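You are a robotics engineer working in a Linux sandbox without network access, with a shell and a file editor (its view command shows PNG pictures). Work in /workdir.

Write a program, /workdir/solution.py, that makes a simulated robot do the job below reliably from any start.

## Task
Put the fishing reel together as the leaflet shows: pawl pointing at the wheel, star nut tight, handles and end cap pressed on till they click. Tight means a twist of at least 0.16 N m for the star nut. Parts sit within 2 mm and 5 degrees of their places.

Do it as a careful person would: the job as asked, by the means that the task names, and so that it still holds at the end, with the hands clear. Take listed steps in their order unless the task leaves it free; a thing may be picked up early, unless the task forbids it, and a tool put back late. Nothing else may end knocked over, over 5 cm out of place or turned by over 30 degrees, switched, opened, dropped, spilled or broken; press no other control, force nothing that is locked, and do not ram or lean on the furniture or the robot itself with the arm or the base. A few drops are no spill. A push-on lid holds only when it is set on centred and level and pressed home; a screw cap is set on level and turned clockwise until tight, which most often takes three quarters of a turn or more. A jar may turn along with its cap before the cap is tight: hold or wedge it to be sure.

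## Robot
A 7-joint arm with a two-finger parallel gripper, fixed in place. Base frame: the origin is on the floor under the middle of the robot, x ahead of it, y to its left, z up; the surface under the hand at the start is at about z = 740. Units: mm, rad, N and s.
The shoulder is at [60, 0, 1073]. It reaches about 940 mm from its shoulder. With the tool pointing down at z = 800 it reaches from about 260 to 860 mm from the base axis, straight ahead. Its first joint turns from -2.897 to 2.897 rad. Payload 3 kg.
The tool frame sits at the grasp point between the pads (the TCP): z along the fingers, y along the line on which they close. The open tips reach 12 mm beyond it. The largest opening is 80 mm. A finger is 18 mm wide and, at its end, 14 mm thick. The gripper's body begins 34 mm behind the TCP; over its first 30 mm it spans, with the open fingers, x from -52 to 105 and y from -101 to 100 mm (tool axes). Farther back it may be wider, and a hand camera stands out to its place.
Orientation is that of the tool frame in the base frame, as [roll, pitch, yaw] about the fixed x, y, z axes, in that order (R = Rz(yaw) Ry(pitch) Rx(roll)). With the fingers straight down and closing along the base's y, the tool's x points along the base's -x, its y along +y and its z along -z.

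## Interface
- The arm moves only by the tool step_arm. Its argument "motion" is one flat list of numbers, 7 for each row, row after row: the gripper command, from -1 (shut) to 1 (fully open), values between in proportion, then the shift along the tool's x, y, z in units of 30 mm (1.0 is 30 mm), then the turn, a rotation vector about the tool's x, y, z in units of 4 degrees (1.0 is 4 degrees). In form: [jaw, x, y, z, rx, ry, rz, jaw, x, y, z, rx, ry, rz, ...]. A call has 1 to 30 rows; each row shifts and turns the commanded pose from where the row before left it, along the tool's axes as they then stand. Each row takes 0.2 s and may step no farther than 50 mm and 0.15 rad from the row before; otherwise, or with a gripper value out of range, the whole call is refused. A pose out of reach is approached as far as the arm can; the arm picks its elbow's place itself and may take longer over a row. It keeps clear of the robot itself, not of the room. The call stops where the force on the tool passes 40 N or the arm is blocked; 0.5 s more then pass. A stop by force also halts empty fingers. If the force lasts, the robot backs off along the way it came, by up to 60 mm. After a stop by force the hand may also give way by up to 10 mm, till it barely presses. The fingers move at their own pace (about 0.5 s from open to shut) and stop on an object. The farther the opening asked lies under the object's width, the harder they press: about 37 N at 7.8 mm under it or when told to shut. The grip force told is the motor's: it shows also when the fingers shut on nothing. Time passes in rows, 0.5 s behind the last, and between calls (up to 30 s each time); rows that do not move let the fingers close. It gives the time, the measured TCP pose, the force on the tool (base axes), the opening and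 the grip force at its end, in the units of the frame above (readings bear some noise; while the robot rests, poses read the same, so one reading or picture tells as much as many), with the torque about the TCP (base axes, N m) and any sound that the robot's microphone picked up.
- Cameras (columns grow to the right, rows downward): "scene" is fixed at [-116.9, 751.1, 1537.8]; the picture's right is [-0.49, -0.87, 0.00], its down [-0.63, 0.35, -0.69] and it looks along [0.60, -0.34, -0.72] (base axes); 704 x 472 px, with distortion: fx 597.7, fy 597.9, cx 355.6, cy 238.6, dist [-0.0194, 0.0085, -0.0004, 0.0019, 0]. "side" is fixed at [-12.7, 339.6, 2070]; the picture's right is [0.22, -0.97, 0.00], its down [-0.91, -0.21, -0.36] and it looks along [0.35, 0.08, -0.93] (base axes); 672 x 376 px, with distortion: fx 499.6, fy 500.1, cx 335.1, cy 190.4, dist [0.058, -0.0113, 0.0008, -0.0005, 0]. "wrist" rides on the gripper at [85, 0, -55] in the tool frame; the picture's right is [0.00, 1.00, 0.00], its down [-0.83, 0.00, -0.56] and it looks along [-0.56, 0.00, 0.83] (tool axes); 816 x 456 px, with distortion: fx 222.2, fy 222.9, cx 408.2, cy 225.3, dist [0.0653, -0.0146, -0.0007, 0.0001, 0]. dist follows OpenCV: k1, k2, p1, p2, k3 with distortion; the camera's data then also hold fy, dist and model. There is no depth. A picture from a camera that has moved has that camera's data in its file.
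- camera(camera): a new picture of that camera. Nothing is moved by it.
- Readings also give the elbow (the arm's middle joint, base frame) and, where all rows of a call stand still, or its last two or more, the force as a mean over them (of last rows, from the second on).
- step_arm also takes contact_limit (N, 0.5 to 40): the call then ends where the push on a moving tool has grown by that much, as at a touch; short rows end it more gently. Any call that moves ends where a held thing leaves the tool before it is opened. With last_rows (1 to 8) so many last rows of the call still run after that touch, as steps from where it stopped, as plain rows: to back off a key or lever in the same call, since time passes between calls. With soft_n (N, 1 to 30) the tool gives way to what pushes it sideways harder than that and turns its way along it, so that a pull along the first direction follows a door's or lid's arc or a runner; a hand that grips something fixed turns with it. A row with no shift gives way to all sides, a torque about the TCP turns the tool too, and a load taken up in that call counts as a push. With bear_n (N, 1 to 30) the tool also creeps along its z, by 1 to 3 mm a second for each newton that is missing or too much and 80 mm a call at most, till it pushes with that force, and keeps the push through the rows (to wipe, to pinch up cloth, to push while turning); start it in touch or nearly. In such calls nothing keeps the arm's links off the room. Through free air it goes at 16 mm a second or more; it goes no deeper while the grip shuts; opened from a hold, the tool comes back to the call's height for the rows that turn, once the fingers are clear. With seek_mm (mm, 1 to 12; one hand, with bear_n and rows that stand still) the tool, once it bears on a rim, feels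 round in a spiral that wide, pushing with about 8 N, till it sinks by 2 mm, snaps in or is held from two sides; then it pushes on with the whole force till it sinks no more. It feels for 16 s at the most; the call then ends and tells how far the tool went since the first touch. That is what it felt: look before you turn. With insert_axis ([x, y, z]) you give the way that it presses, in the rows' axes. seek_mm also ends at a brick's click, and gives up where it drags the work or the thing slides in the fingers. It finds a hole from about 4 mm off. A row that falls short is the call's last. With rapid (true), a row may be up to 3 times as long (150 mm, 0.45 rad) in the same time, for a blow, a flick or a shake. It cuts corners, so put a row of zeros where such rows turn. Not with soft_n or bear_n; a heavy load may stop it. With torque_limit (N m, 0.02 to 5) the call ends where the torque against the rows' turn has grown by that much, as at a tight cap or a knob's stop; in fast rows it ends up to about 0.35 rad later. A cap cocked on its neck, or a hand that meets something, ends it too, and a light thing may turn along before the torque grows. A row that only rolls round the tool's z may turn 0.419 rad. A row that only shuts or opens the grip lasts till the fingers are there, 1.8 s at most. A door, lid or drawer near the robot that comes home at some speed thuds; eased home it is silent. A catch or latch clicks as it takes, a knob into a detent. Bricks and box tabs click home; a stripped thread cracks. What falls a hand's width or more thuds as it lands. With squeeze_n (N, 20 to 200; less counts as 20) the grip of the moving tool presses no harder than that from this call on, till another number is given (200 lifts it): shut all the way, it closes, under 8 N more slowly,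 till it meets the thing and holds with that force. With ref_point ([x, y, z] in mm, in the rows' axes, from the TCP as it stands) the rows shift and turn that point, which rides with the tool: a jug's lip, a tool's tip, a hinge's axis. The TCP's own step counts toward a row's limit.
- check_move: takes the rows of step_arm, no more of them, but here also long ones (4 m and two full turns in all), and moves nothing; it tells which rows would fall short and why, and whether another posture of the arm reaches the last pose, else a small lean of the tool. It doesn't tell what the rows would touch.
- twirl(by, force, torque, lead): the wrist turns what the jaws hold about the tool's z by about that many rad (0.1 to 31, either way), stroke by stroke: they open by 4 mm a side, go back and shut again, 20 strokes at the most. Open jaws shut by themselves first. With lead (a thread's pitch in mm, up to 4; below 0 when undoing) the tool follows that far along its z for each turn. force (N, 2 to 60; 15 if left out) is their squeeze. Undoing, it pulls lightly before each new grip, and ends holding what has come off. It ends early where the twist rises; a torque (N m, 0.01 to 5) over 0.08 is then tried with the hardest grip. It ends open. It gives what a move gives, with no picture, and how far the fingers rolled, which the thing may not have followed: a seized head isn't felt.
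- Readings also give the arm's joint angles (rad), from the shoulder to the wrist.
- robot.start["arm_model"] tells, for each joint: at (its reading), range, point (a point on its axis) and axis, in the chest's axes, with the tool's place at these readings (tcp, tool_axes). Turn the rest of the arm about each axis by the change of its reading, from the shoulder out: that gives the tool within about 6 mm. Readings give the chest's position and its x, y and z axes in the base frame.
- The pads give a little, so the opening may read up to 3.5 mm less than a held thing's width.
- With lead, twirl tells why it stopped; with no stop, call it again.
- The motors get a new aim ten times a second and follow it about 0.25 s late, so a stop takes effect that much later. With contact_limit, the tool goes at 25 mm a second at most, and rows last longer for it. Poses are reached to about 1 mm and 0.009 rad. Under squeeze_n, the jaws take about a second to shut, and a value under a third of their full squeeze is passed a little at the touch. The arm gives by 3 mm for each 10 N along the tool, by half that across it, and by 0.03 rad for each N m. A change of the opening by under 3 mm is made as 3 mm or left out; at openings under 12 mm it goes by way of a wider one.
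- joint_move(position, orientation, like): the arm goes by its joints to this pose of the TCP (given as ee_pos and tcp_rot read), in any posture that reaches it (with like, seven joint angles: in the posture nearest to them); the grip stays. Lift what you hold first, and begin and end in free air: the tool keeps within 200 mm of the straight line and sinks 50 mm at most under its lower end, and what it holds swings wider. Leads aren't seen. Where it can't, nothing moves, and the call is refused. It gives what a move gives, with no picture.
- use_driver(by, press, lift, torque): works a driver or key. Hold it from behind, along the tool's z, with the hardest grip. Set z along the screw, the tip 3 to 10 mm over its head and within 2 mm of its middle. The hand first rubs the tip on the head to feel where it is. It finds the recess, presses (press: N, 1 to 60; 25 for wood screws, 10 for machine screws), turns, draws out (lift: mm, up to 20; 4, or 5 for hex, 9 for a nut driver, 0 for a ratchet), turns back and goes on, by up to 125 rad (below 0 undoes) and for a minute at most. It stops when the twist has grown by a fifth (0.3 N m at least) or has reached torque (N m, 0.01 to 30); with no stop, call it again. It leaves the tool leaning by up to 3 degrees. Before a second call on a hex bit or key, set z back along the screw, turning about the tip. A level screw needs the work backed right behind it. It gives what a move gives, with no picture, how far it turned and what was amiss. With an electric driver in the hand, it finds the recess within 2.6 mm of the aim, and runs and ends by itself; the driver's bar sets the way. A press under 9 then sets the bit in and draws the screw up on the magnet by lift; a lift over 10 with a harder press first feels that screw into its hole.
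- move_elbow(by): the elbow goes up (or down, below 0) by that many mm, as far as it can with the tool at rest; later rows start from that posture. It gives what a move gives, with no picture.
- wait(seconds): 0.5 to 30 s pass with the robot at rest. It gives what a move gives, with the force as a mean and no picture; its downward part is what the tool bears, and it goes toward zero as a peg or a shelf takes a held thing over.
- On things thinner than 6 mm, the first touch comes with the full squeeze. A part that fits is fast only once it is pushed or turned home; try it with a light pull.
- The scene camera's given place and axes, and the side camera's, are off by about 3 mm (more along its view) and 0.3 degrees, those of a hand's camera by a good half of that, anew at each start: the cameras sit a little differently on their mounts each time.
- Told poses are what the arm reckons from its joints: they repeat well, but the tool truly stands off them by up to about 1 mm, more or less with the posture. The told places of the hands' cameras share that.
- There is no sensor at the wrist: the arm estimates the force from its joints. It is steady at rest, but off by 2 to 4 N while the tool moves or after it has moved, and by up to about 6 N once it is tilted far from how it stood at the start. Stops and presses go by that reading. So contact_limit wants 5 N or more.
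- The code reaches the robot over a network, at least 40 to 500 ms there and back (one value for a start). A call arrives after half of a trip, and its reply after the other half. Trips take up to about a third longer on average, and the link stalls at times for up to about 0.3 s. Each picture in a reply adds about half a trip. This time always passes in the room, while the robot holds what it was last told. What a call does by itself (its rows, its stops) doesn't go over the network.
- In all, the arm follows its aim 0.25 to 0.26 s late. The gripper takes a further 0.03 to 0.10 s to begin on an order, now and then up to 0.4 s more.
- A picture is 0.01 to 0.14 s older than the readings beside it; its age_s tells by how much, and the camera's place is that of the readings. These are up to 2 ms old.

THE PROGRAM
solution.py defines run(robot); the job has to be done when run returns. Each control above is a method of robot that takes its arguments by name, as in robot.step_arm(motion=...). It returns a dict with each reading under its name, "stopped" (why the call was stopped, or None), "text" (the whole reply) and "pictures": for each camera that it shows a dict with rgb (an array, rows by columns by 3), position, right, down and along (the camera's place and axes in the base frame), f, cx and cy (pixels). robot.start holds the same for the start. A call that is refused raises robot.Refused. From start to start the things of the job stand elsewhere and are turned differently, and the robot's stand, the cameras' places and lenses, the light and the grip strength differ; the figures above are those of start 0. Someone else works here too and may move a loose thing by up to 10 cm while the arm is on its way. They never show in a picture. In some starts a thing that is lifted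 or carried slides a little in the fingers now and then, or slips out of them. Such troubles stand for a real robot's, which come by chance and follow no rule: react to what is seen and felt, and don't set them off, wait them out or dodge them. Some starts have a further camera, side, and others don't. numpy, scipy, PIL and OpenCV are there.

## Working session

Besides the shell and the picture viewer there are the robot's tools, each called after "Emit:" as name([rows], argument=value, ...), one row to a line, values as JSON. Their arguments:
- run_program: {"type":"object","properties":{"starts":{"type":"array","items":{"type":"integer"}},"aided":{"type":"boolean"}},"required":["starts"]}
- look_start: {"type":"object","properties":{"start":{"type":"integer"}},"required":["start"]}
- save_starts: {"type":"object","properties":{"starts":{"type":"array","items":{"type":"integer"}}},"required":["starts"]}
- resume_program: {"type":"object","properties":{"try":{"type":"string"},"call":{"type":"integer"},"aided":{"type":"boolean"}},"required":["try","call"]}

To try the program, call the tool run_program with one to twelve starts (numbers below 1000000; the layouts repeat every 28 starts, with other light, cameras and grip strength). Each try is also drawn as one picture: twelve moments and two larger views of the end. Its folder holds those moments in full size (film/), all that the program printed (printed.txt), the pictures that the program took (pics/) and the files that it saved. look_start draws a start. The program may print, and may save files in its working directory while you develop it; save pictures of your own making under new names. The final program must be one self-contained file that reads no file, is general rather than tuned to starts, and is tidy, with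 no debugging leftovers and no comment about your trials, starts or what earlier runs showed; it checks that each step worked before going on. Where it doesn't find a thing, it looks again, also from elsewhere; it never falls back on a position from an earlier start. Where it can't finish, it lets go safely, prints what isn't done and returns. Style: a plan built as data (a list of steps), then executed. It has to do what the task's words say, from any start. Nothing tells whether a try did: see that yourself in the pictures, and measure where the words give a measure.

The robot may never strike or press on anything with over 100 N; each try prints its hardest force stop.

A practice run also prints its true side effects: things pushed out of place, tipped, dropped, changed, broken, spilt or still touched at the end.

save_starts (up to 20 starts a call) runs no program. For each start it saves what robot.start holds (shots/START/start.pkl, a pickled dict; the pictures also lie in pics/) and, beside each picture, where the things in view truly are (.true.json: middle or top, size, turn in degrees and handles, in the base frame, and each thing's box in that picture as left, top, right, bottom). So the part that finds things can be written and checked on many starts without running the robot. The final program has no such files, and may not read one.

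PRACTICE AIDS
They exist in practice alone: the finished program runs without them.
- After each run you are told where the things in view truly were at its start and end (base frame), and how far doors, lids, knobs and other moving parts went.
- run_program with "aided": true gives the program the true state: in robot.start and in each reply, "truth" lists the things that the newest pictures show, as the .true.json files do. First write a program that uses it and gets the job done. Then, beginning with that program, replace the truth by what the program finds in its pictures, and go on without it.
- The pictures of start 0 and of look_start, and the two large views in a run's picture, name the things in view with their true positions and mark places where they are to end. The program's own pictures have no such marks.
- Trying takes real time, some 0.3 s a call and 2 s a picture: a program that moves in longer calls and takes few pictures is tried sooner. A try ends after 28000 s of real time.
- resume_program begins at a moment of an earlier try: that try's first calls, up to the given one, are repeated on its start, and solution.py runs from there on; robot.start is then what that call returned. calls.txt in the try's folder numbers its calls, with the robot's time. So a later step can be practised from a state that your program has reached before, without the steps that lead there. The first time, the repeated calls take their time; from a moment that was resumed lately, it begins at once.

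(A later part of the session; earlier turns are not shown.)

```bash
cd /workdir && cat src/a_head.py src/e_bench.py
```

```text
"""Puts the fishing reel together as its leaflet shows.

Every thing has a small solid model. The models serve to find and measure the things in the
pictures of the hand's camera, and to keep the hand clear of them. Lengths are in mm, angles in
degrees. A thing's pose is a 4 x 4 matrix; a pose of the tool is [x, y, z, yaw, tilt].
"""
import functools
import itertools
from dataclasses import dataclass

import cv2
import numpy as np
from scipy.ndimage import maximum_filter
from scipy.spatial import ConvexHull
from scipy.spatial.transform import Rotation

UP = np.array([0.0, 0.0, 1.0])


class Setback(Exception):
    """An attempt went wrong; the step can be tried again."""


class Slip(Setback):
    def __init__(self, kind, place):
        super().__init__(f'the {kind.name} slipped out of the fingers')
        self.kind, self.place = kind, place


# ---------------------------------------------------------------- geometry

def frame(place=(0, 0, 0), yaw=0.0, pitch=0.0):
    pose = np.eye(4)
    pose[:3, :3] = Rotation.from_euler('ZY', [yaw, pitch], degrees=True).as_matrix()
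    pose[:3, 3] = place
    return pose


def tool_frame(pose):
    """Fingers down and the camera on the -x side at yaw 0; a tilt above 0 lowers the camera."""
    return frame(pose[:3], pose[3], -pose[4]) @ np.diag([-1.0, 1.0, -1.0, 1.0])


def apply(pose, points):
    return np.asarray(points, float) @ pose[:3, :3].T + pose[:3, 3]


def heading(vector):
    return np.degrees(np.arctan2(vector[1], vector[0]))


def towards_yaw(yaw):
    return np.array([np.cos(np.radians(yaw)), np.sin(np.radians(yaw)), 0.0])


def lean_of(pose):
    return np.degrees(np.arccos(np.clip(pose[2, 2], -1, 1)))


def wrap(angle, period=360.0):
    return (angle + period / 2) % period - period / 2


def unit(vectors):
    return vectors / (np.linalg.norm(vectors, axis=-1, keepdims=True) + 1e-9)


def circle(radius, count=20, at=(0, 0)):
    turn = np.arange(count) * 2 * np.pi / count
    return np.c_[np.cos(turn), np.sin(turn)] * radius + at


def rectangle(x0, x1, y0, y1):
    return np.array([[x0, y0], [x1, y0], [x1, y1], [x0, y1]], float)


def level(outline, z):
    return np.c_[outline, np.full(len(outline), float(z))]


def lattice(x0, x1, y0, y1, step):
    xs, ys = (np.linspace(a, b, int(round((b - a) / step)) + 1) for a, b in ((x0, x1), (y0, y1)))
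    return np.stack(np.meshgrid(xs, ys, indexing='ij'), -1)


class Shape:
    """Convex solids, the edges that show in a picture, and points of known colour."""

    def __init__(self, spacing=1.2):
        self.spacing = spacing
        self.solids, self.drums, self.paints = [], [], []
        self.points, self.tangents, self.skin = np.zeros((3, 0, 3))

    def line(self, start, end):
        start, end = np.asarray(start, float), np.asarray(end, float)
        count = max(1, int(round(np.linalg.norm(end - start) / self.spacing)))
        points = start + np.outer((np.arange(count) + 0.5) / count, end - start)
        self.points = np.r_[self.points, points]
        self.tangents = np.r_[self.tangents, np.tile(unit(end - start), (count, 1))]
        return self

    def loop(self, corners):
        for start, end in zip(corners, np.roll(corners, -1, 0)):
            self.line(start, end)
        return self

    def rings(self, z, *radii, at=(0, 0)):
        for radius in radii:
            spokes = level(circle(1, max(10, int(2 * np.pi * radius / self.spacing))), 0)
            self.points = np.r_[self.points, spokes * radius + [*at, z]]
            self.tangents = np.r_[self.tangents, np.cross(UP, spokes)]
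        return self

    def solid(self, corners):
        corners = np.asarray(corners, float)
        planes = np.unique(ConvexHull(corners).equations.round(4), axis=0)
        middle = corners.mean(0)
        self.solids.append((planes, middle, np.linalg.norm(corners - middle, axis=1).max()))
        low, high = corners.min(0), corners.max(0)
        grid = np.stack(np.meshgrid(*(np.linspace(a, b, int((b - a) / 10) + 2) for a, b in zip(low, high))), -1)
        grid = grid.reshape(-1, 3)
        depth = (grid @ planes[:, :3].T + planes[:, 3]).max(1)
        self.skin = np.r_[self.skin, corners, grid[(depth < 0.1) & (depth > -7)]]
        return self

    def block(self, outline, bottom, top):
        return self.solid(np.r_[level(outline, bottom), level(outline, top)])

    def drum(self, radius, bottom, top, at=(0, 0), top_radius=None, outlined=True):
        count, top_radius = 32 if radius > 40 else 16, top_radius or radius
        if outlined:
            self.drums.append((np.array([*at, bottom], float), radius, (top_radius - radius) / (top - bottom), top - bottom))
        return self.solid(np.r_[level(circle(radius, count, at), bottom), level(circle(top_radius, count, at), top)])

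    def paint(self, colour, inside, outside=()):
        """The colour shows at the points inside, and not at those outside."""
        self.paints.append((colour, np.asarray(inside, float), np.asarray(outside, float).reshape(-1, 2)))
        return self

    def edges(self, pose, eye):
        """Edge points and their directions in the room, with the outlines of the drums seen from eye."""
        points, tangents = [self.points], [self.tangents]
        local_eye = apply(np.linalg.inv(pose), eye)
        for foot, radius, flare, height in self.drums:
            towards = (local_eye - foot) * [1, 1, 0]
            cosine = (radius + flare * (local_eye - foot)[2]) / (np.linalg.norm(towards) + 1e-9)
            if abs(cosine) < 0.9:
                heights = np.arange(self.spacing / 2, height, self.spacing)
                for side in (-1, 1):
                    spoke = cosine * unit(towards) + side * np.sqrt(1 - cosine ** 2) * np.cross(UP, unit(towards))
                    points.append(foot + radius * spoke + np.outer(heights, UP + flare * spoke))
                    tangents.append(np.tile(unit(UP + flare * spoke), (len(heights), 1)))
        return apply(pose, np.concatenate(points)), np.concatenate(tangents) @ pose[:3, :3].T

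    def entry(self, pose, eye, points, shrink=0.4):
        """How far along each ray from eye (0) to a point (1) the shape begins; infinite where it is missed."""
        inverse = np.linalg.inv(pose)
        rays = (points - eye) @ inverse[:3, :3].T
        eye = apply(inverse, eye) + 0 * rays
        directions = unit(rays)
        first = np.full(len(rays), np.inf)
        for planes, middle, radius in self.solids:
            near = np.linalg.norm(np.cross(middle - eye, directions), axis=1) < radius
            rate = rays[near] @ planes[:, :3].T
            rate[np.abs(rate) < 1e-9] = 1e-9
            meet = -(eye[near] @ planes[:, :3].T + planes[:, 3] + shrink) / rate
            enter = np.where(rate < 0, meet, -np.inf).max(1, initial=0.0)
            leave = np.where(rate > 0, meet, np.inf).min(1, initial=np.inf)
            first[near] = np.minimum(first[near], np.where(enter < leave, enter, np.inf))
        return first

    def gap(self, pose, points, most=40.0):
        """The distance from the shape to the nearest of the points, a little short at its corners."""
        local = apply(np.linalg.inv(pose), points)
        for planes, middle, radius in self.solids:
            near = local[((local - middle) ** 2).sum(1) < (radius + max(most, 0)) ** 2]
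            if len(near):
                most = min(most, (near @ planes[:, :3].T + planes[:, 3]).max(1).min())
        return most


@dataclass(eq=False)
class Thing:
    shape: Shape
    pose: np.ndarray

    @property
    def place(self):
        return self.pose[:3, 3]

    @property
    def yaw(self):
        return heading(self.pose[:3, 0])

    @property
    def heights(self):
        """Of its lowest and its highest point."""
        heights = apply(self.pose, self.shape.skin)[:, 2]
        return heights.min(), heights.max()


# ---------------------------------------------------------------- the bench

class Bench:
    """What is known to be on the table. The poses of the mounted parts are in the base's axes."""

    def __init__(self):
        self.base = self.rack = self.leaflet = self.table_outline = None
        self.loose = {kind: [] for kind in PARTS}
        self.mounted, self.home, self.fallen = {}, [], set()

    def on_reel(self, step):
        return Thing(step.part.shape, self.base.pose @ self.mounted[step])

    def mount(self, step, thing):
        self.mounted[step] = np.linalg.inv(self.base.pose) @ thing.pose

    def unmount(self, step):
        self.mounted.pop(step, None)
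        self.home = [other for other in self.home if other is not step]

    def seated(self, step):
        """Notes that the step's part is home."""
        yaw = self.on_reel(step).yaw
        if step.facing is not None:
            yaw -= step.part.period * round(self.turn_of(step, 360) / step.part.period)
        self.mount(step, Thing(step.part.shape, frame(self.seat(step), yaw)))
        self.home += [step] * (step not in self.home)
        if not self.missing(step.part):
            self.loose[step.part] = []

    def turn_of(self, step, period):
        """How far the step's part is turned from the way that it is to face."""
        return wrap(self.on_reel(step).yaw - self.base.yaw - step.facing, period)

    @property
    def spool_step(self):
        return next((step for step in self.home if step.part is SPOOL), None)

    def fixed(self, but=None):
        return [self.base, self.rack, self.leaflet, *(self.on_reel(step) for step in self.mounted if step is not but)]

    def things(self, but=None):
        loose = [thing for things in self.loose.values() for thing in things if thing is not but]
        return self.fixed(but) + loose

    def cloud(self, but=None):
        return np.concatenate([apply(thing.pose, thing.shape.skin) for thing in self.things(but)])

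    def note(self, kind, thing):
        """A loose part has been measured: it takes the place of all that was sighted there, but for what it lies on."""
        for other, things in self.loose.items():
            things[:] = [old for old in things if old.heights[1] < thing.heights[0] + 2 or (
                np.linalg.norm(other.middle(old) - kind.middle(thing)) > 16 and old.shape.gap(old.pose, kind.middle(thing)[None]) > 0)]
        self.loose[kind].insert(0, thing)

    def missing(self, kind):
        return sum(step.part is kind and step not in self.mounted for step in PLAN)

    def dropped(self, kind, place):
        """A part has fallen from a place: it is sought under there first, and may have landed on its side."""
        self.fallen.add(kind)
        self.loose[kind].insert(0, Thing(kind.shape, frame((*place[:2], ground_height(place[None, :2], self.fixed())[0]))))

    def is_on_base(self, kind, thing):
        return self.base.shape.gap(self.base.pose, level(kind.middle(thing)[None, :2], TABLE_TOP + 14)) < 0

    def is_free(self, kind, thing):
        """Whether a sighting can be of a loose part: on the reel only after a fall, and not where one is mounted."""
        return (kind in self.fallen or not self.is_on_base(kind, thing)) and all(
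            np.linalg.norm((kind.middle(thing) - self.on_reel(step).place)[:2]) > 16 for step in self.mounted)

    def taken(self, kind, thing):
        """A part is in the hand, so that its other sightings on the reel were false."""
        self.loose[kind] = [other for other in self.loose[kind] if other is not thing and not self.is_on_base(kind, other)]

    def post(self, step):
        """The top of the spindle or pin that the step's part goes on."""
        if step.post in HANDLE_PINS:
            return apply(self.on_reel(self.spool_step).pose, HANDLE_PINS[step.post])
        return apply(self.base.pose, SPINDLE_TOP if step.post == 'spindle' else PAWL_PIN)

    def seat(self, step):
        """Where the foot of the step's part belongs."""
        return np.r_[self.post(step)[:2], TABLE_TOP + step.seat]

    def ridges(self):
        return [self.rack.pose @ frame((0, y, RIDGE_TOP)) for y in RIDGES]

    def supports(self, kind):
        """What a part may rest on: the fixed things, or after a fall also the other parts, if they are where they seem."""
        return [self.fixed(), self.things()] if kind in self.fallen else [self.fixed()]

    def rests(self, kind, spot):
        """The ways in which a part near a spot may rest, as (height of the ground, poses that look alike)."""
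        spots = spot[:2] + np.r_[circle(5, 6), circle(11, 12), circle(17, 18)]
        heights = np.unique(np.round([ground_height(spots, things) for things in self.supports(kind)], 1))
        heights = heights[np.diff(heights, append=np.inf) > 0.6][:6]
        propped = [(height, kind.leanings()) for height in heights[:-1] if kind.width > 2 * kind.height]
        return [(height, poses) for height in heights for poses in kind.stances(15, kind in self.fallen)] + propped

    def bears(self, kind, thing):
        """Whether a part in this pose neither cuts into what is under it nor would fall."""
        foot = np.concatenate([circle(share * kind.width / 2, int(40 * share)) for share in (0.4, 0.7, 0.95)])
        points = apply(thing.pose, np.r_[kind.shape.skin, level(foot, 0)])

        def rests_on(things):
            gaps = points[:, 2] - ground_height(points[:, :2], things)
            feet = (points[gaps < 2.5, :2] - kind.middle(thing)[:2]).astype(np.float32)
            return np.percentile(gaps, 8) > -2.5 and len(feet) > 0 and cv2.pointPolygonTest(cv2.convexHull(feet), (0, 0), True) > -5
        return any(map(rests_on, self.supports(kind)))

    def clearance(self, pose, opening, cloud, load=None, floor=-np.inf):
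        """The gap between the hand, with its load, and the table's things; the fingers may come down to floor."""
        tool, hand = tool_frame(pose), hand_shape(round(opening))
        gap = min(BODY.gap(tool, cloud), hand.gap(tool, cloud[cloud[:, 2] > floor]),
                  apply(tool, BODY.skin)[:, 2].min() - TABLE_TOP)
        if floor < TABLE_TOP:
            gap = min(gap, apply(tool, hand.skin)[:, 2].min() - TABLE_TOP)
        if load:
            gap = min(gap, load.shape.gap(tool @ load.pose, cloud), apply(tool @ load.pose, load.shape.skin)[:, 2].min() - TABLE_TOP)
        return gap

    def hides(self, pose, spot):
        """Whether a spot is out of the camera's sight from this pose of the tool."""
        eye = apply(tool_frame(pose), CAMERA)
        return any(thing.shape.entry(thing.pose, eye, spot[None])[0] < 1 for thing in self.fixed())

    def room(self, spots, but=None):
        """How far each spot is from the table's edge and from its things, the high ones counting as nearer."""
        cloud = self.cloud(but)
        return np.array([min(np.min(np.linalg.norm(cloud[:, :2] - spot[:2], axis=1) - np.minimum(cloud[:, 2] - TABLE_TOP, 50)),
                             cv2.pointPolygonTest(self.table_outline, tuple(spot[:2]), True)) for spot in spots])

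    def free_spots(self, near):
        """Spots on the table with room for the hand all round, the nearest first."""
        spots = lattice(-700, 700, -700, 700, 25).reshape(-1, 2)
        spots = spots[np.abs(np.linalg.norm(spots, axis=1) - 520) < 130]
        cost = np.linalg.norm(spots - near[:2], axis=1) - 10 * np.minimum(self.room(spots), 70)
        return level(spots[np.argsort(cost)], TABLE_TOP)


# ---------------------------------------------------------------- seeing

class Eye:
    """Finds and measures things with the hand's camera."""

    def __init__(self, arm, bench):
        self.arm, self.bench = arm, bench
        self.shift, self.table_tone, self.base_fits = np.zeros(3), np.zeros(3), 0

    def look(self):
        hand = Thing(hand_shape(round(self.arm.width)), self.arm.tool)
        return View(self.arm.picture(), [hand], self.shift, self.table_tone)

    def in_hand(self):
        return [self.arm.held] if self.arm.load else []

    def calibrate(self):
        """Finds where the camera truly sits from the open fingers in its picture; tells whether they were seen."""
        view, tool = View(self.arm.picture()), self.arm.tool
        shifts = np.array(list(itertools.product(np.arange(-5.6, 5.7, 0.7), repeat=3)))
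        pads, support = fit(search(pad_shape(self.arm.width), [tool], shifts, [view]), [view], (5, 5, 5, 0, 0, 0))
        self.shift, self.table_tone = view.axes @ (tool[:3, 3] - pads.place), view.find_table_tone()
        return support >= 0.5

    def find_fixtures(self, views, middle):
        """Finds the base, the rack and the leaflet behind them; tells whether all were seen."""
        bench, chart = self.bench, Chart(views, middle, 600)
        base, racks = chart.find_base(), [rack for score, rack in chart.find(RACK, 1) if score > CREDIBLE]
        if not (base and racks) or np.linalg.norm(racks[0].place - base.place) < 115:
            return False
        facing = [[frame(yaw=base.yaw + turn) for turn in range(-30, 31, 5)]]
        for _, leaflet in chart.find(LEAFLET, 4, facing):
            if 100 < apply(np.linalg.inv(base.pose), leaflet.place)[0] < 330:
                sideways = np.outer(np.arange(-80, 81, 1.5), leaflet.pose[:3, 1])
                bench.leaflet = fit(search(LEAFLET.shape, [leaflet.pose], sideways, views), views, (3, 3, 0, 0, 0, 1))[0]
                bench.base, bench.rack, bench.table_outline = base, racks[0], chart.table_outline
                return True
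        return False

    def chart(self, views, middle, extent):
        base, rack, leaflet, *mounted = self.bench.fixed()
        return Chart(views, middle, extent, [base, rack, *mounted], [leaflet])

    def refit(self, thing, view, screens):
        """A thing that stands level, measured anew; None where it is not seen."""
        shifts = level(lattice(-3, 3, -3, 3, 0.75).reshape(-1, 2), 0)
        thing = search(thing.shape, [thing.pose], shifts, [view], screens)
        thing, support = fit(thing, [view], (1.5, 1.5, 0, 0, 0, 1.5), screens)
        return thing if support > 0.3 else None

    def refit_base(self, view):
        """Measures the base anew. One view tells little of the distance, so that is averaged over all."""
        bench, ahead = self.bench, towards_yaw(self.arm.pose[3])
        base = self.refit(bench.base, view, [*bench.fixed()[1:], *self.in_hand()])
        if base:
            self.base_fits += 1
            farther = (base.place - bench.base.place) @ ahead
            bench.base = Thing(base.shape, frame(-ahead * farther * (1 - 1 / self.base_fits)) @ base.pose)

    def refit_spool(self, view):
        """Measures the spool's turn by its pins and handles, the next of which may be on or not. Tells whether it was seen."""
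        bench, spool = self.bench, self.bench.on_reel(self.bench.spool_step)
        handles = [step for step in bench.home if step.post in HANDLE_PINS]
        screens = [*self.in_hand(), *(bench.on_reel(step) for step in bench.home if step not in (*handles, bench.spool_step))]
        turned = [spool.pose @ frame(yaw=turn) for turn in range(-60, 61)]
        shifts = np.outer(np.arange(-2, 2.1, 1), towards_yaw(self.arm.pose[3]))
        marks = [marks_shape(covered) for covered in range(len(handles), min(len(handles) + (not self.arm.load), 2) + 1)]
        found, support = max((fit(search(shape, turned, shifts, [view], screens), [view], (0.5, 0.5, 0, 0, 0, 2), screens)
                              for shape in marks), key=lambda fitted: fitted[1])
        if support > LIKELY:
            bench.mount(bench.spool_step, Thing(spool.shape, frame(spool.place, found.yaw)))
            for step in handles:
                bench.seated(step)
        return support > LIKELY

    def measure(self, kind, spot, views):
        """The part that rests near a spot, as (score, thing). The last view is the newest."""
        screens, best = self.bench.fixed(), (0.0, None)
        views = [view for view in views[:-1] if np.linalg.norm(spot - view.eye) < 220 and view.sees(spot[None], screens)] + views[-1:]
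        wide, narrow = (level(lattice(-reach, reach, -reach, reach, 1).reshape(-1, 2), 0) for reach in (12, 1))
        for height, poses in self.bench.rests(kind, spot):
            thing = search(kind.shape, [frame((*spot[:2], height)) @ pose for pose in poses], wide, views, screens)
            middle, lean = kind.middle(thing), lean_of(thing.pose)
            turns = range(-9, 10, 3) if 5 < lean < 175 else kind.yaws(3)
            thing = search(kind.shape, [frame(middle, turn) @ frame(-middle) @ thing.pose for turn in turns], narrow, views, screens)
            rocking = 2.5 if 5 < lean < 60 else 0.1
            thing, support = fit(thing, views, (2, 2, 0.03, rocking, rocking, 5), screens)
            sight, afloat = thing.place - views[-1].eye, thing.heights[0] - height
            thing.pose[:3, 3] -= sight * afloat / sight[2]
            score = support * colour_match(thing, views[-1], screens)
            if score > best[0] and self.bench.bears(kind, thing):
                best = score, thing
        return best

    def locate(self, kind, guess, views):
        """The likeliest part of this kind at the guess or else not far from it, as (score, thing)."""
        bench, spot = self.bench, kind.middle(guess)
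        if np.linalg.norm(spot - bench.rack.place) < 120:
            bench.rack = self.refit(bench.rack, views[-1], bench.things(bench.rack)[2:]) or bench.rack
        found = [self.measure(kind, spot, views)]
        if found[0][0] < SURE:
            others = [other for _, other in self.chart(views[-1:], spot, 150).find(kind, 2) if bench.is_free(kind, other)]
            found += [self.measure(kind, kind.middle(other), views) for other in others]
        return max(found, key=lambda sighting: sighting[0])

    def measure_load(self, view):
        """Measures how the held part lies between the fingers: much as it was, unless it has plainly slid or swung.
        Tells whether it was seen."""
        tool, held, kind, screens = self.arm.tool, self.arm.held, self.arm.kind, self.bench.fixed()
        axes = np.c_[unit(tool[:3, 0] * [1, 1, 0]), tool[:3, 1], UP]
        thing = search(kind.shape, [held.pose], lattice(-1.5, 1.5, -3, 3, 0.5).reshape(-1, 2) @ axes.T[1:], [view], screens)
        held = Thing(kind.shape, frame((thing.place - held.place) * [1, 1, 0]) @ held.pose)
        thing, support = fit(thing, [view], (0.3, 0.3, 2, 0, 1, 2), screens, axes)
        middle = frame(kind.middle(held), self.arm.pose[3])
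        swung = [middle @ frame(pitch=pitch) @ np.linalg.inv(middle) @ held.pose for pitch in range(-40, 41, 4)]
        slid = search(kind.shape, swung, lattice(-6, 6, -9, 4.5, 0.75).reshape(-1, 2) @ axes.T[::2], [view], screens)
        slid, slid_support = fit(slid, [view], (1, 0.3, 1, 0, 3, 2), screens, axes)
        if slid_support > support + 0.2 and colour_match(slid, view, screens) > 0.8 * colour_match(thing, view, screens):
            thing, support = slid, slid_support
        if support > 0.25:
            self.arm.load = Thing(kind.shape, np.linalg.inv(tool) @ thing.pose)
        return support > 0.25

    def inspect(self, step, view):
        """The step's part as it sits on its post; None if it is not there."""
        bench, kind = self.bench, step.part
        self.refit_base(view)
        bench.unmount(step)
        seat, screens = bench.seat(step), bench.fixed()
        heights = np.arange(0, bench.post(step)[2] - seat[2] + 3, 6)
        shifts = lattice(-2, 2, -3, 3, 0.5).reshape(-1, 2) @ [view.axes[0], UP]
        poses = [frame(seat + UP * height, yaw) for height in heights for yaw in kind.yaws(3)]
        thing, support = fit(search(kind.shape, poses, shifts, [view], screens), [view], (0.2, 0.2, 2, 1, 1, 5), screens)
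        if support * colour_match(thing, view, screens) < LIKELY:
            return None
        bench.mount(step, thing)
        return thing
```

```bash
cd /workdir && cat src/f_moves.py src/d_arm.py
```

```text
# ---------------------------------------------------------------- planning moves

HOVER = 55.0        # the height over a grasp from which the part is measured
ASTRIDE = 15.0      # the opening with which the fingertips pass down the spindle
PALM_ROOM = 31.0    # how far the grasp point may go below the spindle's top


class Planner:
    """Chooses poses and ways for the hand that are in reach and clear of the things."""

    def __init__(self, arm, bench):
        self.arm, self.bench, self.failed_grasps = arm, bench, []

    def route(self, goal):
        """Up, across at the lowest clear height, and down; None if there is no such way."""
        arm, start, cloud = self.arm, self.arm.pose, self.bench.cloud()
        for height in np.arange(max(start[2], goal[2]), TABLE_TOP + 420, 20):
            first, last = lifted(start, height - start[2]), lifted(goal, height - goal[2])
            for detour in (0, 120):
                via = (first + last) / 2 - np.r_[detour * towards_yaw(heading(first + last)), 0, 0]
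                path = [first, *between(first, via, 18, 7), *between(via, last, 18, 7)]
                if all(arm.stretch(pose) < arm.FULL_STRETCH + 8 and self.bench.clearance(pose, arm.opening, cloud, arm.load) > 12
                       for pose in path):
                    return [first, first, via, last, last, goal]
        return None

    def travel(self, goal):
        route = self.route(goal)
        if route is None:
            raise Setback('there is no clear way')
        self.arm.follow(route)

    def strain(self, pose):
        """The cost of an arm that is nearly stretched out or much folded."""
        stretch = self.arm.stretch(pose)
        return np.inf if stretch > self.arm.FULL_STRETCH else max(0, stretch - 645) / 15 + max(0, 440 - stretch) / 25

    def effort(self, pose):
        change = np.abs(pose - self.arm.pose)
        return self.strain(pose) + abs(pose[3] - heading(pose)) / 90 + change[3] / 120 + change[4] / 40

    def choose(self, options, rate):
        """The best pose in reach, or None. options: (cost, pose); rate gives a pose's further cost and its last form."""
        rated = []
        for cost, pose in sorted(((cost + self.effort(pose), pose) for cost, pose in options), key=lambda option: option[0]):
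            if cost == np.inf or (len(rated) > 20 and cost > min(total for total, _ in rated) + 2):
                break
            further, pose = rate(pose)
            if further < np.inf:
                rated.append((cost + further, pose))
        for _, pose in sorted(rated, key=lambda option: option[0])[:12]:
            route = self.route(lifted(pose, HOVER))
            if route and self.arm.can_follow([*route, pose]):
                return pose
        return None

    @staticmethod
    def tightness(gap):
        return max(0, 12 - gap) / 2.5 if gap > 1.5 else np.inf

    def roomiest(self, options, opening, cloud, floor):
        return self.choose(options, lambda pose: (self.tightness(self.bench.clearance(pose, opening, cloud, floor=floor)), pose))

    def grasp(self, kind, thing, for_mounting):
        """The tool's pose for taking a part: so that it can be mounted, or else just so that it can be shifted."""
        bench, axis, lean = self.bench, thing.pose[:3, 2], lean_of(thing.pose)
        spot, opening = apply(thing.pose, UP * kind.hold), kind.width + PLAY
        on_head = lean > 172
        if kind.is_on_edge(thing) or (on_head and for_mounting):
            return None
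        if lean > 8 and not on_head:
            yaws = heading(axis) + np.array([0, 180])
        else:
            yaws = thing.yaw + np.arange(0, 360, kind.grip_period if for_mounting else min(kind.grip_period, 180))
        options = []
        for yaw in self.arm.yaws_at(spot, yaws):
            along = lean * np.cos(np.radians(yaw - heading(axis)))
            least, best, most = kind.tilts if for_mounting else (along - 44, along + 28 * on_head, along + 32)
            options += [(abs(tilt - best) / 10, np.r_[spot, yaw, tilt - along])
                        for tilt in {best, *np.arange(most, least - 1, -4)} if -50 < tilt - along < 40]
        others, cloud = bench.things(thing), bench.cloud(thing)
        tip = level(lattice(-11, 11, kind.width / 2 - 2, opening / 2 + 16, 2.75).reshape(-1, 2), 12)
        core = apply(thing.pose, np.outer(np.arange(0.125, kind.height, 0.25), UP))

        def rate(pose):
            tips = apply(tool_frame(pose), np.r_[tip, tip * [1, -1, 1]])
            rise = max(0, np.max(ground_height(tips[:, :2], others) + 1.5 - tips[:, 2]))
            pose = lifted(pose, rise)
            gripped = apply(np.linalg.inv(tool_frame(pose)), core)
            overlap = 0.25 * np.sum((np.abs(gripped[:, 0]) < 9) & (gripped[:, 2] < 12 + 1.5 * (rise > 1.5)))
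            if overlap < 2.75:
                return np.inf, pose
            gap = bench.clearance(pose, opening, cloud, floor=kind.middle(thing)[2] + 2)
            hidden = bench.hides(lifted(pose, HOVER), core[-1])
            return rise / 3 + max(0, 6 - overlap) / 1.5 + 3 * hidden + self.tightness(gap) + self.distrust(pose), pose
        return self.choose(options, rate)

    def distrust(self, grasp):
        """The cost of a grasp that is like those that have failed."""
        return 4 * sum(np.abs(grasp - failed).max() < 20 for failed in self.failed_grasps)

    def pinch(self, kind, thing):
        """The tool's pose for taking a hemmed-in part across whatever the fingers can get at; None if there is none."""
        cloud, foot = self.bench.cloud(thing), np.r_[kind.middle(thing)[:2], thing.heights[0] + 2]
        options = [(abs(tilt) / 14 + abs(aside) / 3, np.r_[foot + aside * towards_yaw(yaw) + UP * (12 + abs(tilt) / 13), yaw, tilt])
                   for yaw in self.arm.yaws_at(foot, range(0, 360, 15)) for tilt in range(-42, 29, 14) for aside in (-5, 0, 5)]

        def rate(pose):
            opening = self.span(thing, pose) + PLAY
            gap = self.bench.clearance(pose, opening, cloud, floor=foot[2]) if opening < 80 else 0
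            return opening / 4 + self.tightness(gap) + self.distrust(pose), pose
        return self.choose(options, rate)

    @staticmethod
    def span(thing, pose):
        """How wide a thing is along the line on which the fingers close."""
        return np.ptp(apply(thing.pose, thing.shape.skin) @ towards_yaw(pose[3] + 90))

    def upright_tilt(self):
        axis = self.arm.load.pose[:3, 2]
        return heading([-axis[2], -axis[0]])

    def holding_at(self, foot, yaw):
        """The tool's pose that holds the load upright with its foot at a spot."""
        return tool_pose(self.arm.load.place, foot, yaw, self.upright_tilt())

    def load_yaw(self):
        """The upright load's yaw less the tool's."""
        return heading((tool_frame(self.holding_at(np.zeros(3), 0)) @ self.arm.load.pose)[:, 0])

    def lowest(self, step, pose):
        """A pose over the step's post, raised to where the palm keeps off the spindle's top."""
        return lifted(pose, max(0, self.bench.post(step)[2] - PALM_ROOM - pose[2])) if step.post == 'spindle' else pose

    def mounting(self, step):
        """The tool's pose at the end of setting the load on its post."""
        bench, cloud, seat = self.bench, self.bench.cloud(), self.bench.seat(step)
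        yaws = np.arange(0, 360, 10)
        if step.facing is not None:
            yaws = bench.base.yaw + step.facing - self.load_yaw() + np.arange(0, 360, step.part.period)
        options = [(0, self.lowest(step, self.holding_at(seat, yaw))) for yaw in self.arm.yaws_at(seat, yaws)]
        return self.roomiest(options, step.part.width + PLAY, cloud, seat[2] + 6)

    def tips_at(self, spot, tilts):
        """The ways of putting the fingertips' lowest edge on a spot."""
        return [(abs(tilt) / 8, tool_pose([9 * np.sign(tilt), 0, 12], spot, yaw, tilt))
                for tilt in tilts for yaw in self.arm.yaws_at(spot, np.arange(0, 360, 10))]

    def pressing(self, step, height):
        """The tool's pose with the fingertips at this height on the axis of the step's post."""
        options = self.tips_at(np.r_[self.bench.post(step)[:2], height], (0, 28, -47))
        return self.roomiest(options, self.arm.opening, self.bench.cloud(step), height + 0.5)

    def viewing(self, spot):
        """A pose of the tool from which a spot is seen from close by; from another side, if the tool is over it already."""
        arm, bench, cloud = self.arm, self.bench, self.bench.cloud()
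        over_it = np.linalg.norm((arm.place - spot)[:2]) < 5
        options = [(height / 40 + abs(tilt) / 15 + 4 * (over_it and abs(yaw - arm.pose[3]) < 45), np.r_[spot + UP * height, yaw, tilt])
                   for height in (45, 75, 110, 150) for tilt in (0, -25, 25) for yaw in arm.yaws_at(spot, np.arange(0, 360, 30))]

        def rate(pose):
            hidden = bench.hides(pose, spot + 5 * towards_yaw(pose[3] + 180))
            return 8 * hidden + self.tightness(bench.clearance(pose, arm.opening, cloud, arm.load) - 8), pose
        return self.choose(options, rate)

    def dragging(self, kind, thing):
        """The shut fingertips' pose on top of a hemmed-in part, and the way along which it is drawn into the open."""
        bench, cloud = self.bench, self.bench.cloud(thing)
        top = np.r_[kind.middle(thing)[:2], thing.heights[1]]
        beside = cloud[cloud[:, 2] > thing.heights[0] + 3]
        least = min(2, kind.shape.gap(thing.pose, beside) - 0.5)
        ways = np.array([length * towards_yaw(yaw) for yaw in range(0, 360, 15) for length in (30, 60) if all(
            kind.shape.gap(frame(gone * towards_yaw(yaw)) @ thing.pose, beside) > least for gone in range(5, length + 1, 5))])
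        for way in ways[np.argsort(-bench.room(top + ways, thing))][:6] if len(ways) else ():
            swept = np.concatenate([cloud - way * share for share in (0, 0.33, 0.67, 1)])
            pose = self.roomiest(self.tips_at(top, range(-35, 22, 7)), 0, swept, top[2] - 1)
            if pose is not None and self.arm.stretch(pose + np.r_[way, 0, 0]) < self.arm.FULL_STRETCH:
                return pose, way
        return None

    def tipping(self, kind, thing):
        """The tool's poses for taking a part that stands on its side by its faces, and for setting it on the rack's edge
        so far out that it tips flat."""
        arm, bench, cloud = self.arm, self.bench, self.bench.cloud(thing)
        bottom, top = thing.heights
        spot = np.r_[kind.middle(thing)[:2], top + 6]
        options = [(abs(tilt) / 10, np.r_[spot, yaw, tilt]) for tilt in (0, -20, 20)
                   for yaw in arm.yaws_at(spot, heading(thing.pose[:3, 2]) + np.array([90, 270]))]
        grasp = self.roomiest(options, kind.height + PLAY, cloud, bottom + 2)
        if grasp is None:
            return None
        edges = [(x, y, RACK_TOP + spot[2] - bottom) for x in (-32.5, 32.5) for y in (-68, -25, 25, 68)]
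        options = [(0, np.r_[edge, yaw, grasp[4]]) for edge in apply(bench.rack.pose, edges)
                   for yaw in arm.yaws_at(edge, bench.rack.yaw + np.array([90, 270]))]
        brink = self.roomiest(options, kind.height + 2 * PLAY, cloud, TABLE_TOP + RACK_TOP + 1)
        return None if brink is None else (grasp, brink)

    def parking(self):
        """The tool's pose that lays the load on a free spot, turned so that it is easy to take again."""
        arm, bench, kind, cloud = self.arm, self.bench, self.arm.kind, self.bench.cloud()
        tilt = self.upright_tilt()
        on_side = kind.can_lie and abs(tilt) > 40
        tilt = np.clip(tilt - 90 * np.sign(tilt) * on_side, -45, 30)
        tool = tool_frame([0, 0, 0, 0, tilt])
        laid = tool @ arm.load.pose
        depth = -min(apply(laid, kind.shape.skin)[:, 2].min(), apply(tool, hand_shape(round(arm.width)).skin)[:, 2].min())
        pointing = heading(laid[:, 2] if on_side else laid[:, 0])

        def rate(pose):
            again = np.r_[pose[:3], pose[3] + pointing, -35 if on_side else kind.tilts[1]] if on_side or kind is PAWL else pose
            if len(arm.yaws_at(pose, [again[3] - 10, again[3] + 10])) < 2:
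                return np.inf, pose
            gap = min(bench.clearance(each, kind.width + PLAY, cloud, floor=TABLE_TOP + 1) for each in (pose, again))
            return self.tightness(gap) + 2 * self.strain(again), pose
        spots = bench.free_spots(arm.place)[:30:2]
        return self.choose([(rank / 4, np.r_[spot + UP * depth, yaw, tilt]) for rank, spot in enumerate(spots)
                            for yaw in arm.yaws_at(spot, range(0, 360, 30))], rate)

# ---------------------------------------------------------------- the arm

LIGHT_TOUCH, FIRM_PUSH = 6.0, 34.0
PLAY = 11.0         # how much wider than a part the fingers open


def between(start, goal, stride, turn):
    """Tool poses in even steps from start, which is left out, to goal."""
    change = goal - start
    count = int(max(np.linalg.norm(change[:3]) / stride, np.abs(change[3:]).max() / turn)) + 1
    return [start + change * step / count for step in range(1, count + 1)]


def lifted(pose, by):
    return pose + [0, 0, by, 0, 0]


def tool_pose(point, spot, yaw, tilt):
    """The tool's pose that brings a point, given in the tool's axes, to a spot in the room."""
    return np.r_[spot - apply(tool_frame([0, 0, 0, yaw, tilt]), point), yaw, tilt]


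class Arm:
    """Moves the tool, always from its measured pose. load is the held thing, in the tool's axes;
    gripped is the opening at which the fingers last came to rest."""
    YAW_RANGE = (-108, 198)
    FULL_STRETCH = 700.0

    def __init__(self, robot):
        self.robot, self.reading = robot, robot.start
        self.shoulder = np.add(robot.start['chest position'], robot.start['arm_model']['point'][0])
        self.opening, self.gripped, self.load, self.snapped = 80.0, 80.0, None, False

    @property
    def place(self):
        return np.array(self.reading['ee_pos'], float)

    @property
    def tool(self):
        tool = frame(self.place)
        tool[:3, :3] = Rotation.from_euler('xyz', self.reading['tcp_rot']).as_matrix()
        return tool

    @property
    def pose(self):
        """The yaw counts whole turns, as the last joint does."""
        tool = self.tool
        rough_yaw = heading(self.place) - np.degrees(self.reading['joint angles'][6])
        yaw = rough_yaw + wrap(heading(tool[:3, 1]) - 90 - rough_yaw)
        return np.r_[self.place, yaw, heading([-tool[2, 2], tool[:3, 2] @ towards_yaw(yaw)])]

    @property
    def width(self):
        return self.reading['gripper_width']

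    @property
    def force(self):
        return np.array(self.reading.get('mean force', self.reading['contact_force']), float)

    @property
    def held(self):
        return Thing(self.load.shape, self.tool @ self.load.pose)

    @property
    def kind(self):
        return next(kind for kind in PARTS if kind.shape is self.load.shape)

    def stretch(self, pose):
        """How far the wrist is from the shoulder in this pose."""
        tool = tool_frame(pose)
        hand = apply(tool, [0, 0, -207]) - self.shoulder
        return np.hypot(hand @ tool[:3, 2], np.linalg.norm(np.cross(hand, tool[:3, 2])) - 88)

    def yaws_at(self, spot, yaws):
        """Those of the yaws, give or take whole turns, that the last joint allows over a spot."""
        least, most = heading(spot) + np.array(self.YAW_RANGE)
        return [yaw for yaw in least + (np.asarray(yaws) - least) % 360 if yaw <= most]

    def rows(self, frames, stride=45.0, turn=8.0):
        rows, last = [], self.tool
        for goal in frames:
            shift = goal[:3, 3] - last[:3, 3]
            spin = Rotation.from_matrix(last[:3, :3].T @ goal[:3, :3]).as_rotvec()
            count = int(max(np.linalg.norm(shift) / stride, np.degrees(np.linalg.norm(spin)) / turn)) + 1
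            for done in np.arange(count) / count:
                axes = last[:3, :3] @ Rotation.from_rotvec(spin * done).as_matrix()
                rows.append([self.opening / 40 - 1, *(shift @ axes / count / 30), *(np.degrees(spin) / count / 4)])
            last = goal
        return rows

    def frames(self, poses):
        corners = [self.pose, *poses]
        return [tool_frame(pose) for start, goal in zip(corners, poses) for pose in between(start, goal, 1000, 31)]

    def take_in(self, reading):
        """Notes a reply; tells whether the call ran to its end. After a slip the fingers open, lest they hold a post."""
        self.reading = reading
        self.snapped |= any(line.startswith('heard') and ('snap' in line or 'click' in line)
                            for line in reading['text'].splitlines())
        if self.load and (self.width < 0.75 * self.gripped - 1 or 'left the tool' in (reading['stopped'] or '')):
            slip = Slip(self.kind, self.held.place)
            self.grip(self.gripped + PLAY)
            raise slip
        return not reading['stopped'] and 'out of reach' not in reading['text']

    def send(self, rows, **options):
        try:
            return all(self.take_in(self.robot.step_arm(motion=np.ravel(rows[at:at + 30]).tolist(), **options))
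                       for at in range(0, len(rows), 30))
        except self.robot.Refused as refusal:
            raise Setback(f'a move was refused: {refusal}') from refusal

    def can_follow(self, poses):
        rows = self.rows(self.frames(poses), 1000, 45)
        return len(rows) <= 30 and 'every row is in reach' in self.robot.check_move(motion=np.ravel(rows).tolist())['text']

    def follow(self, poses, stride=45.0):
        if not self.send(self.rows(self.frames(poses), stride)):
            raise Setback('the arm was stopped on its way')

    def shift(self, by, stride=20.0, **options):
        return self.send(self.rows([frame(by) @ self.tool], stride), **options)

    def settle(self, pose, within=0.4):
        """Goes straight to a pose nearby, and takes up what the joints' friction leaves."""
        for _ in range(6):
            miss = pose - self.pose
            if np.hypot(*miss[:2]) < within and abs(miss[2]) < 0.8 and np.abs(miss[3:]).max() < 0.8:
                break
            self.follow([self.pose + miss * (1.0 if np.abs(miss).max() > 2 else 0.7)], stride=15)

    def seek(self):
        """From a touch, feels round for a hole and sinks into it with a light push; tells whether it found one."""
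        self.send(self.rows([self.tool]) * 3, bear_n=LIGHT_TOUCH, seek_mm=4, insert_axis=(-UP @ self.tool[:3, :3]).tolist())
        return 'sank' in (self.reading['stopped'] or '')

    def draw(self, way):
        """Moves sideways with a light push downward."""
        self.send(self.rows([frame(way) @ self.tool], 3), bear_n=LIGHT_TOUCH, insert_axis=(-UP @ self.tool[:3, :3]).tolist())

    def grip(self, opening):
        self.opening, self.load = min(opening, 80.0), None
        done = self.send(self.rows([self.tool]))
        self.gripped = self.width
        return done

    def twirl(self, **options):
        self.take_in(self.robot.twirl(**options))
        self.opening = self.width
        return self.reading['stopped'] or ''

    def picture(self):
        return self.robot.camera(camera='wrist')['pictures']['wrist']
```

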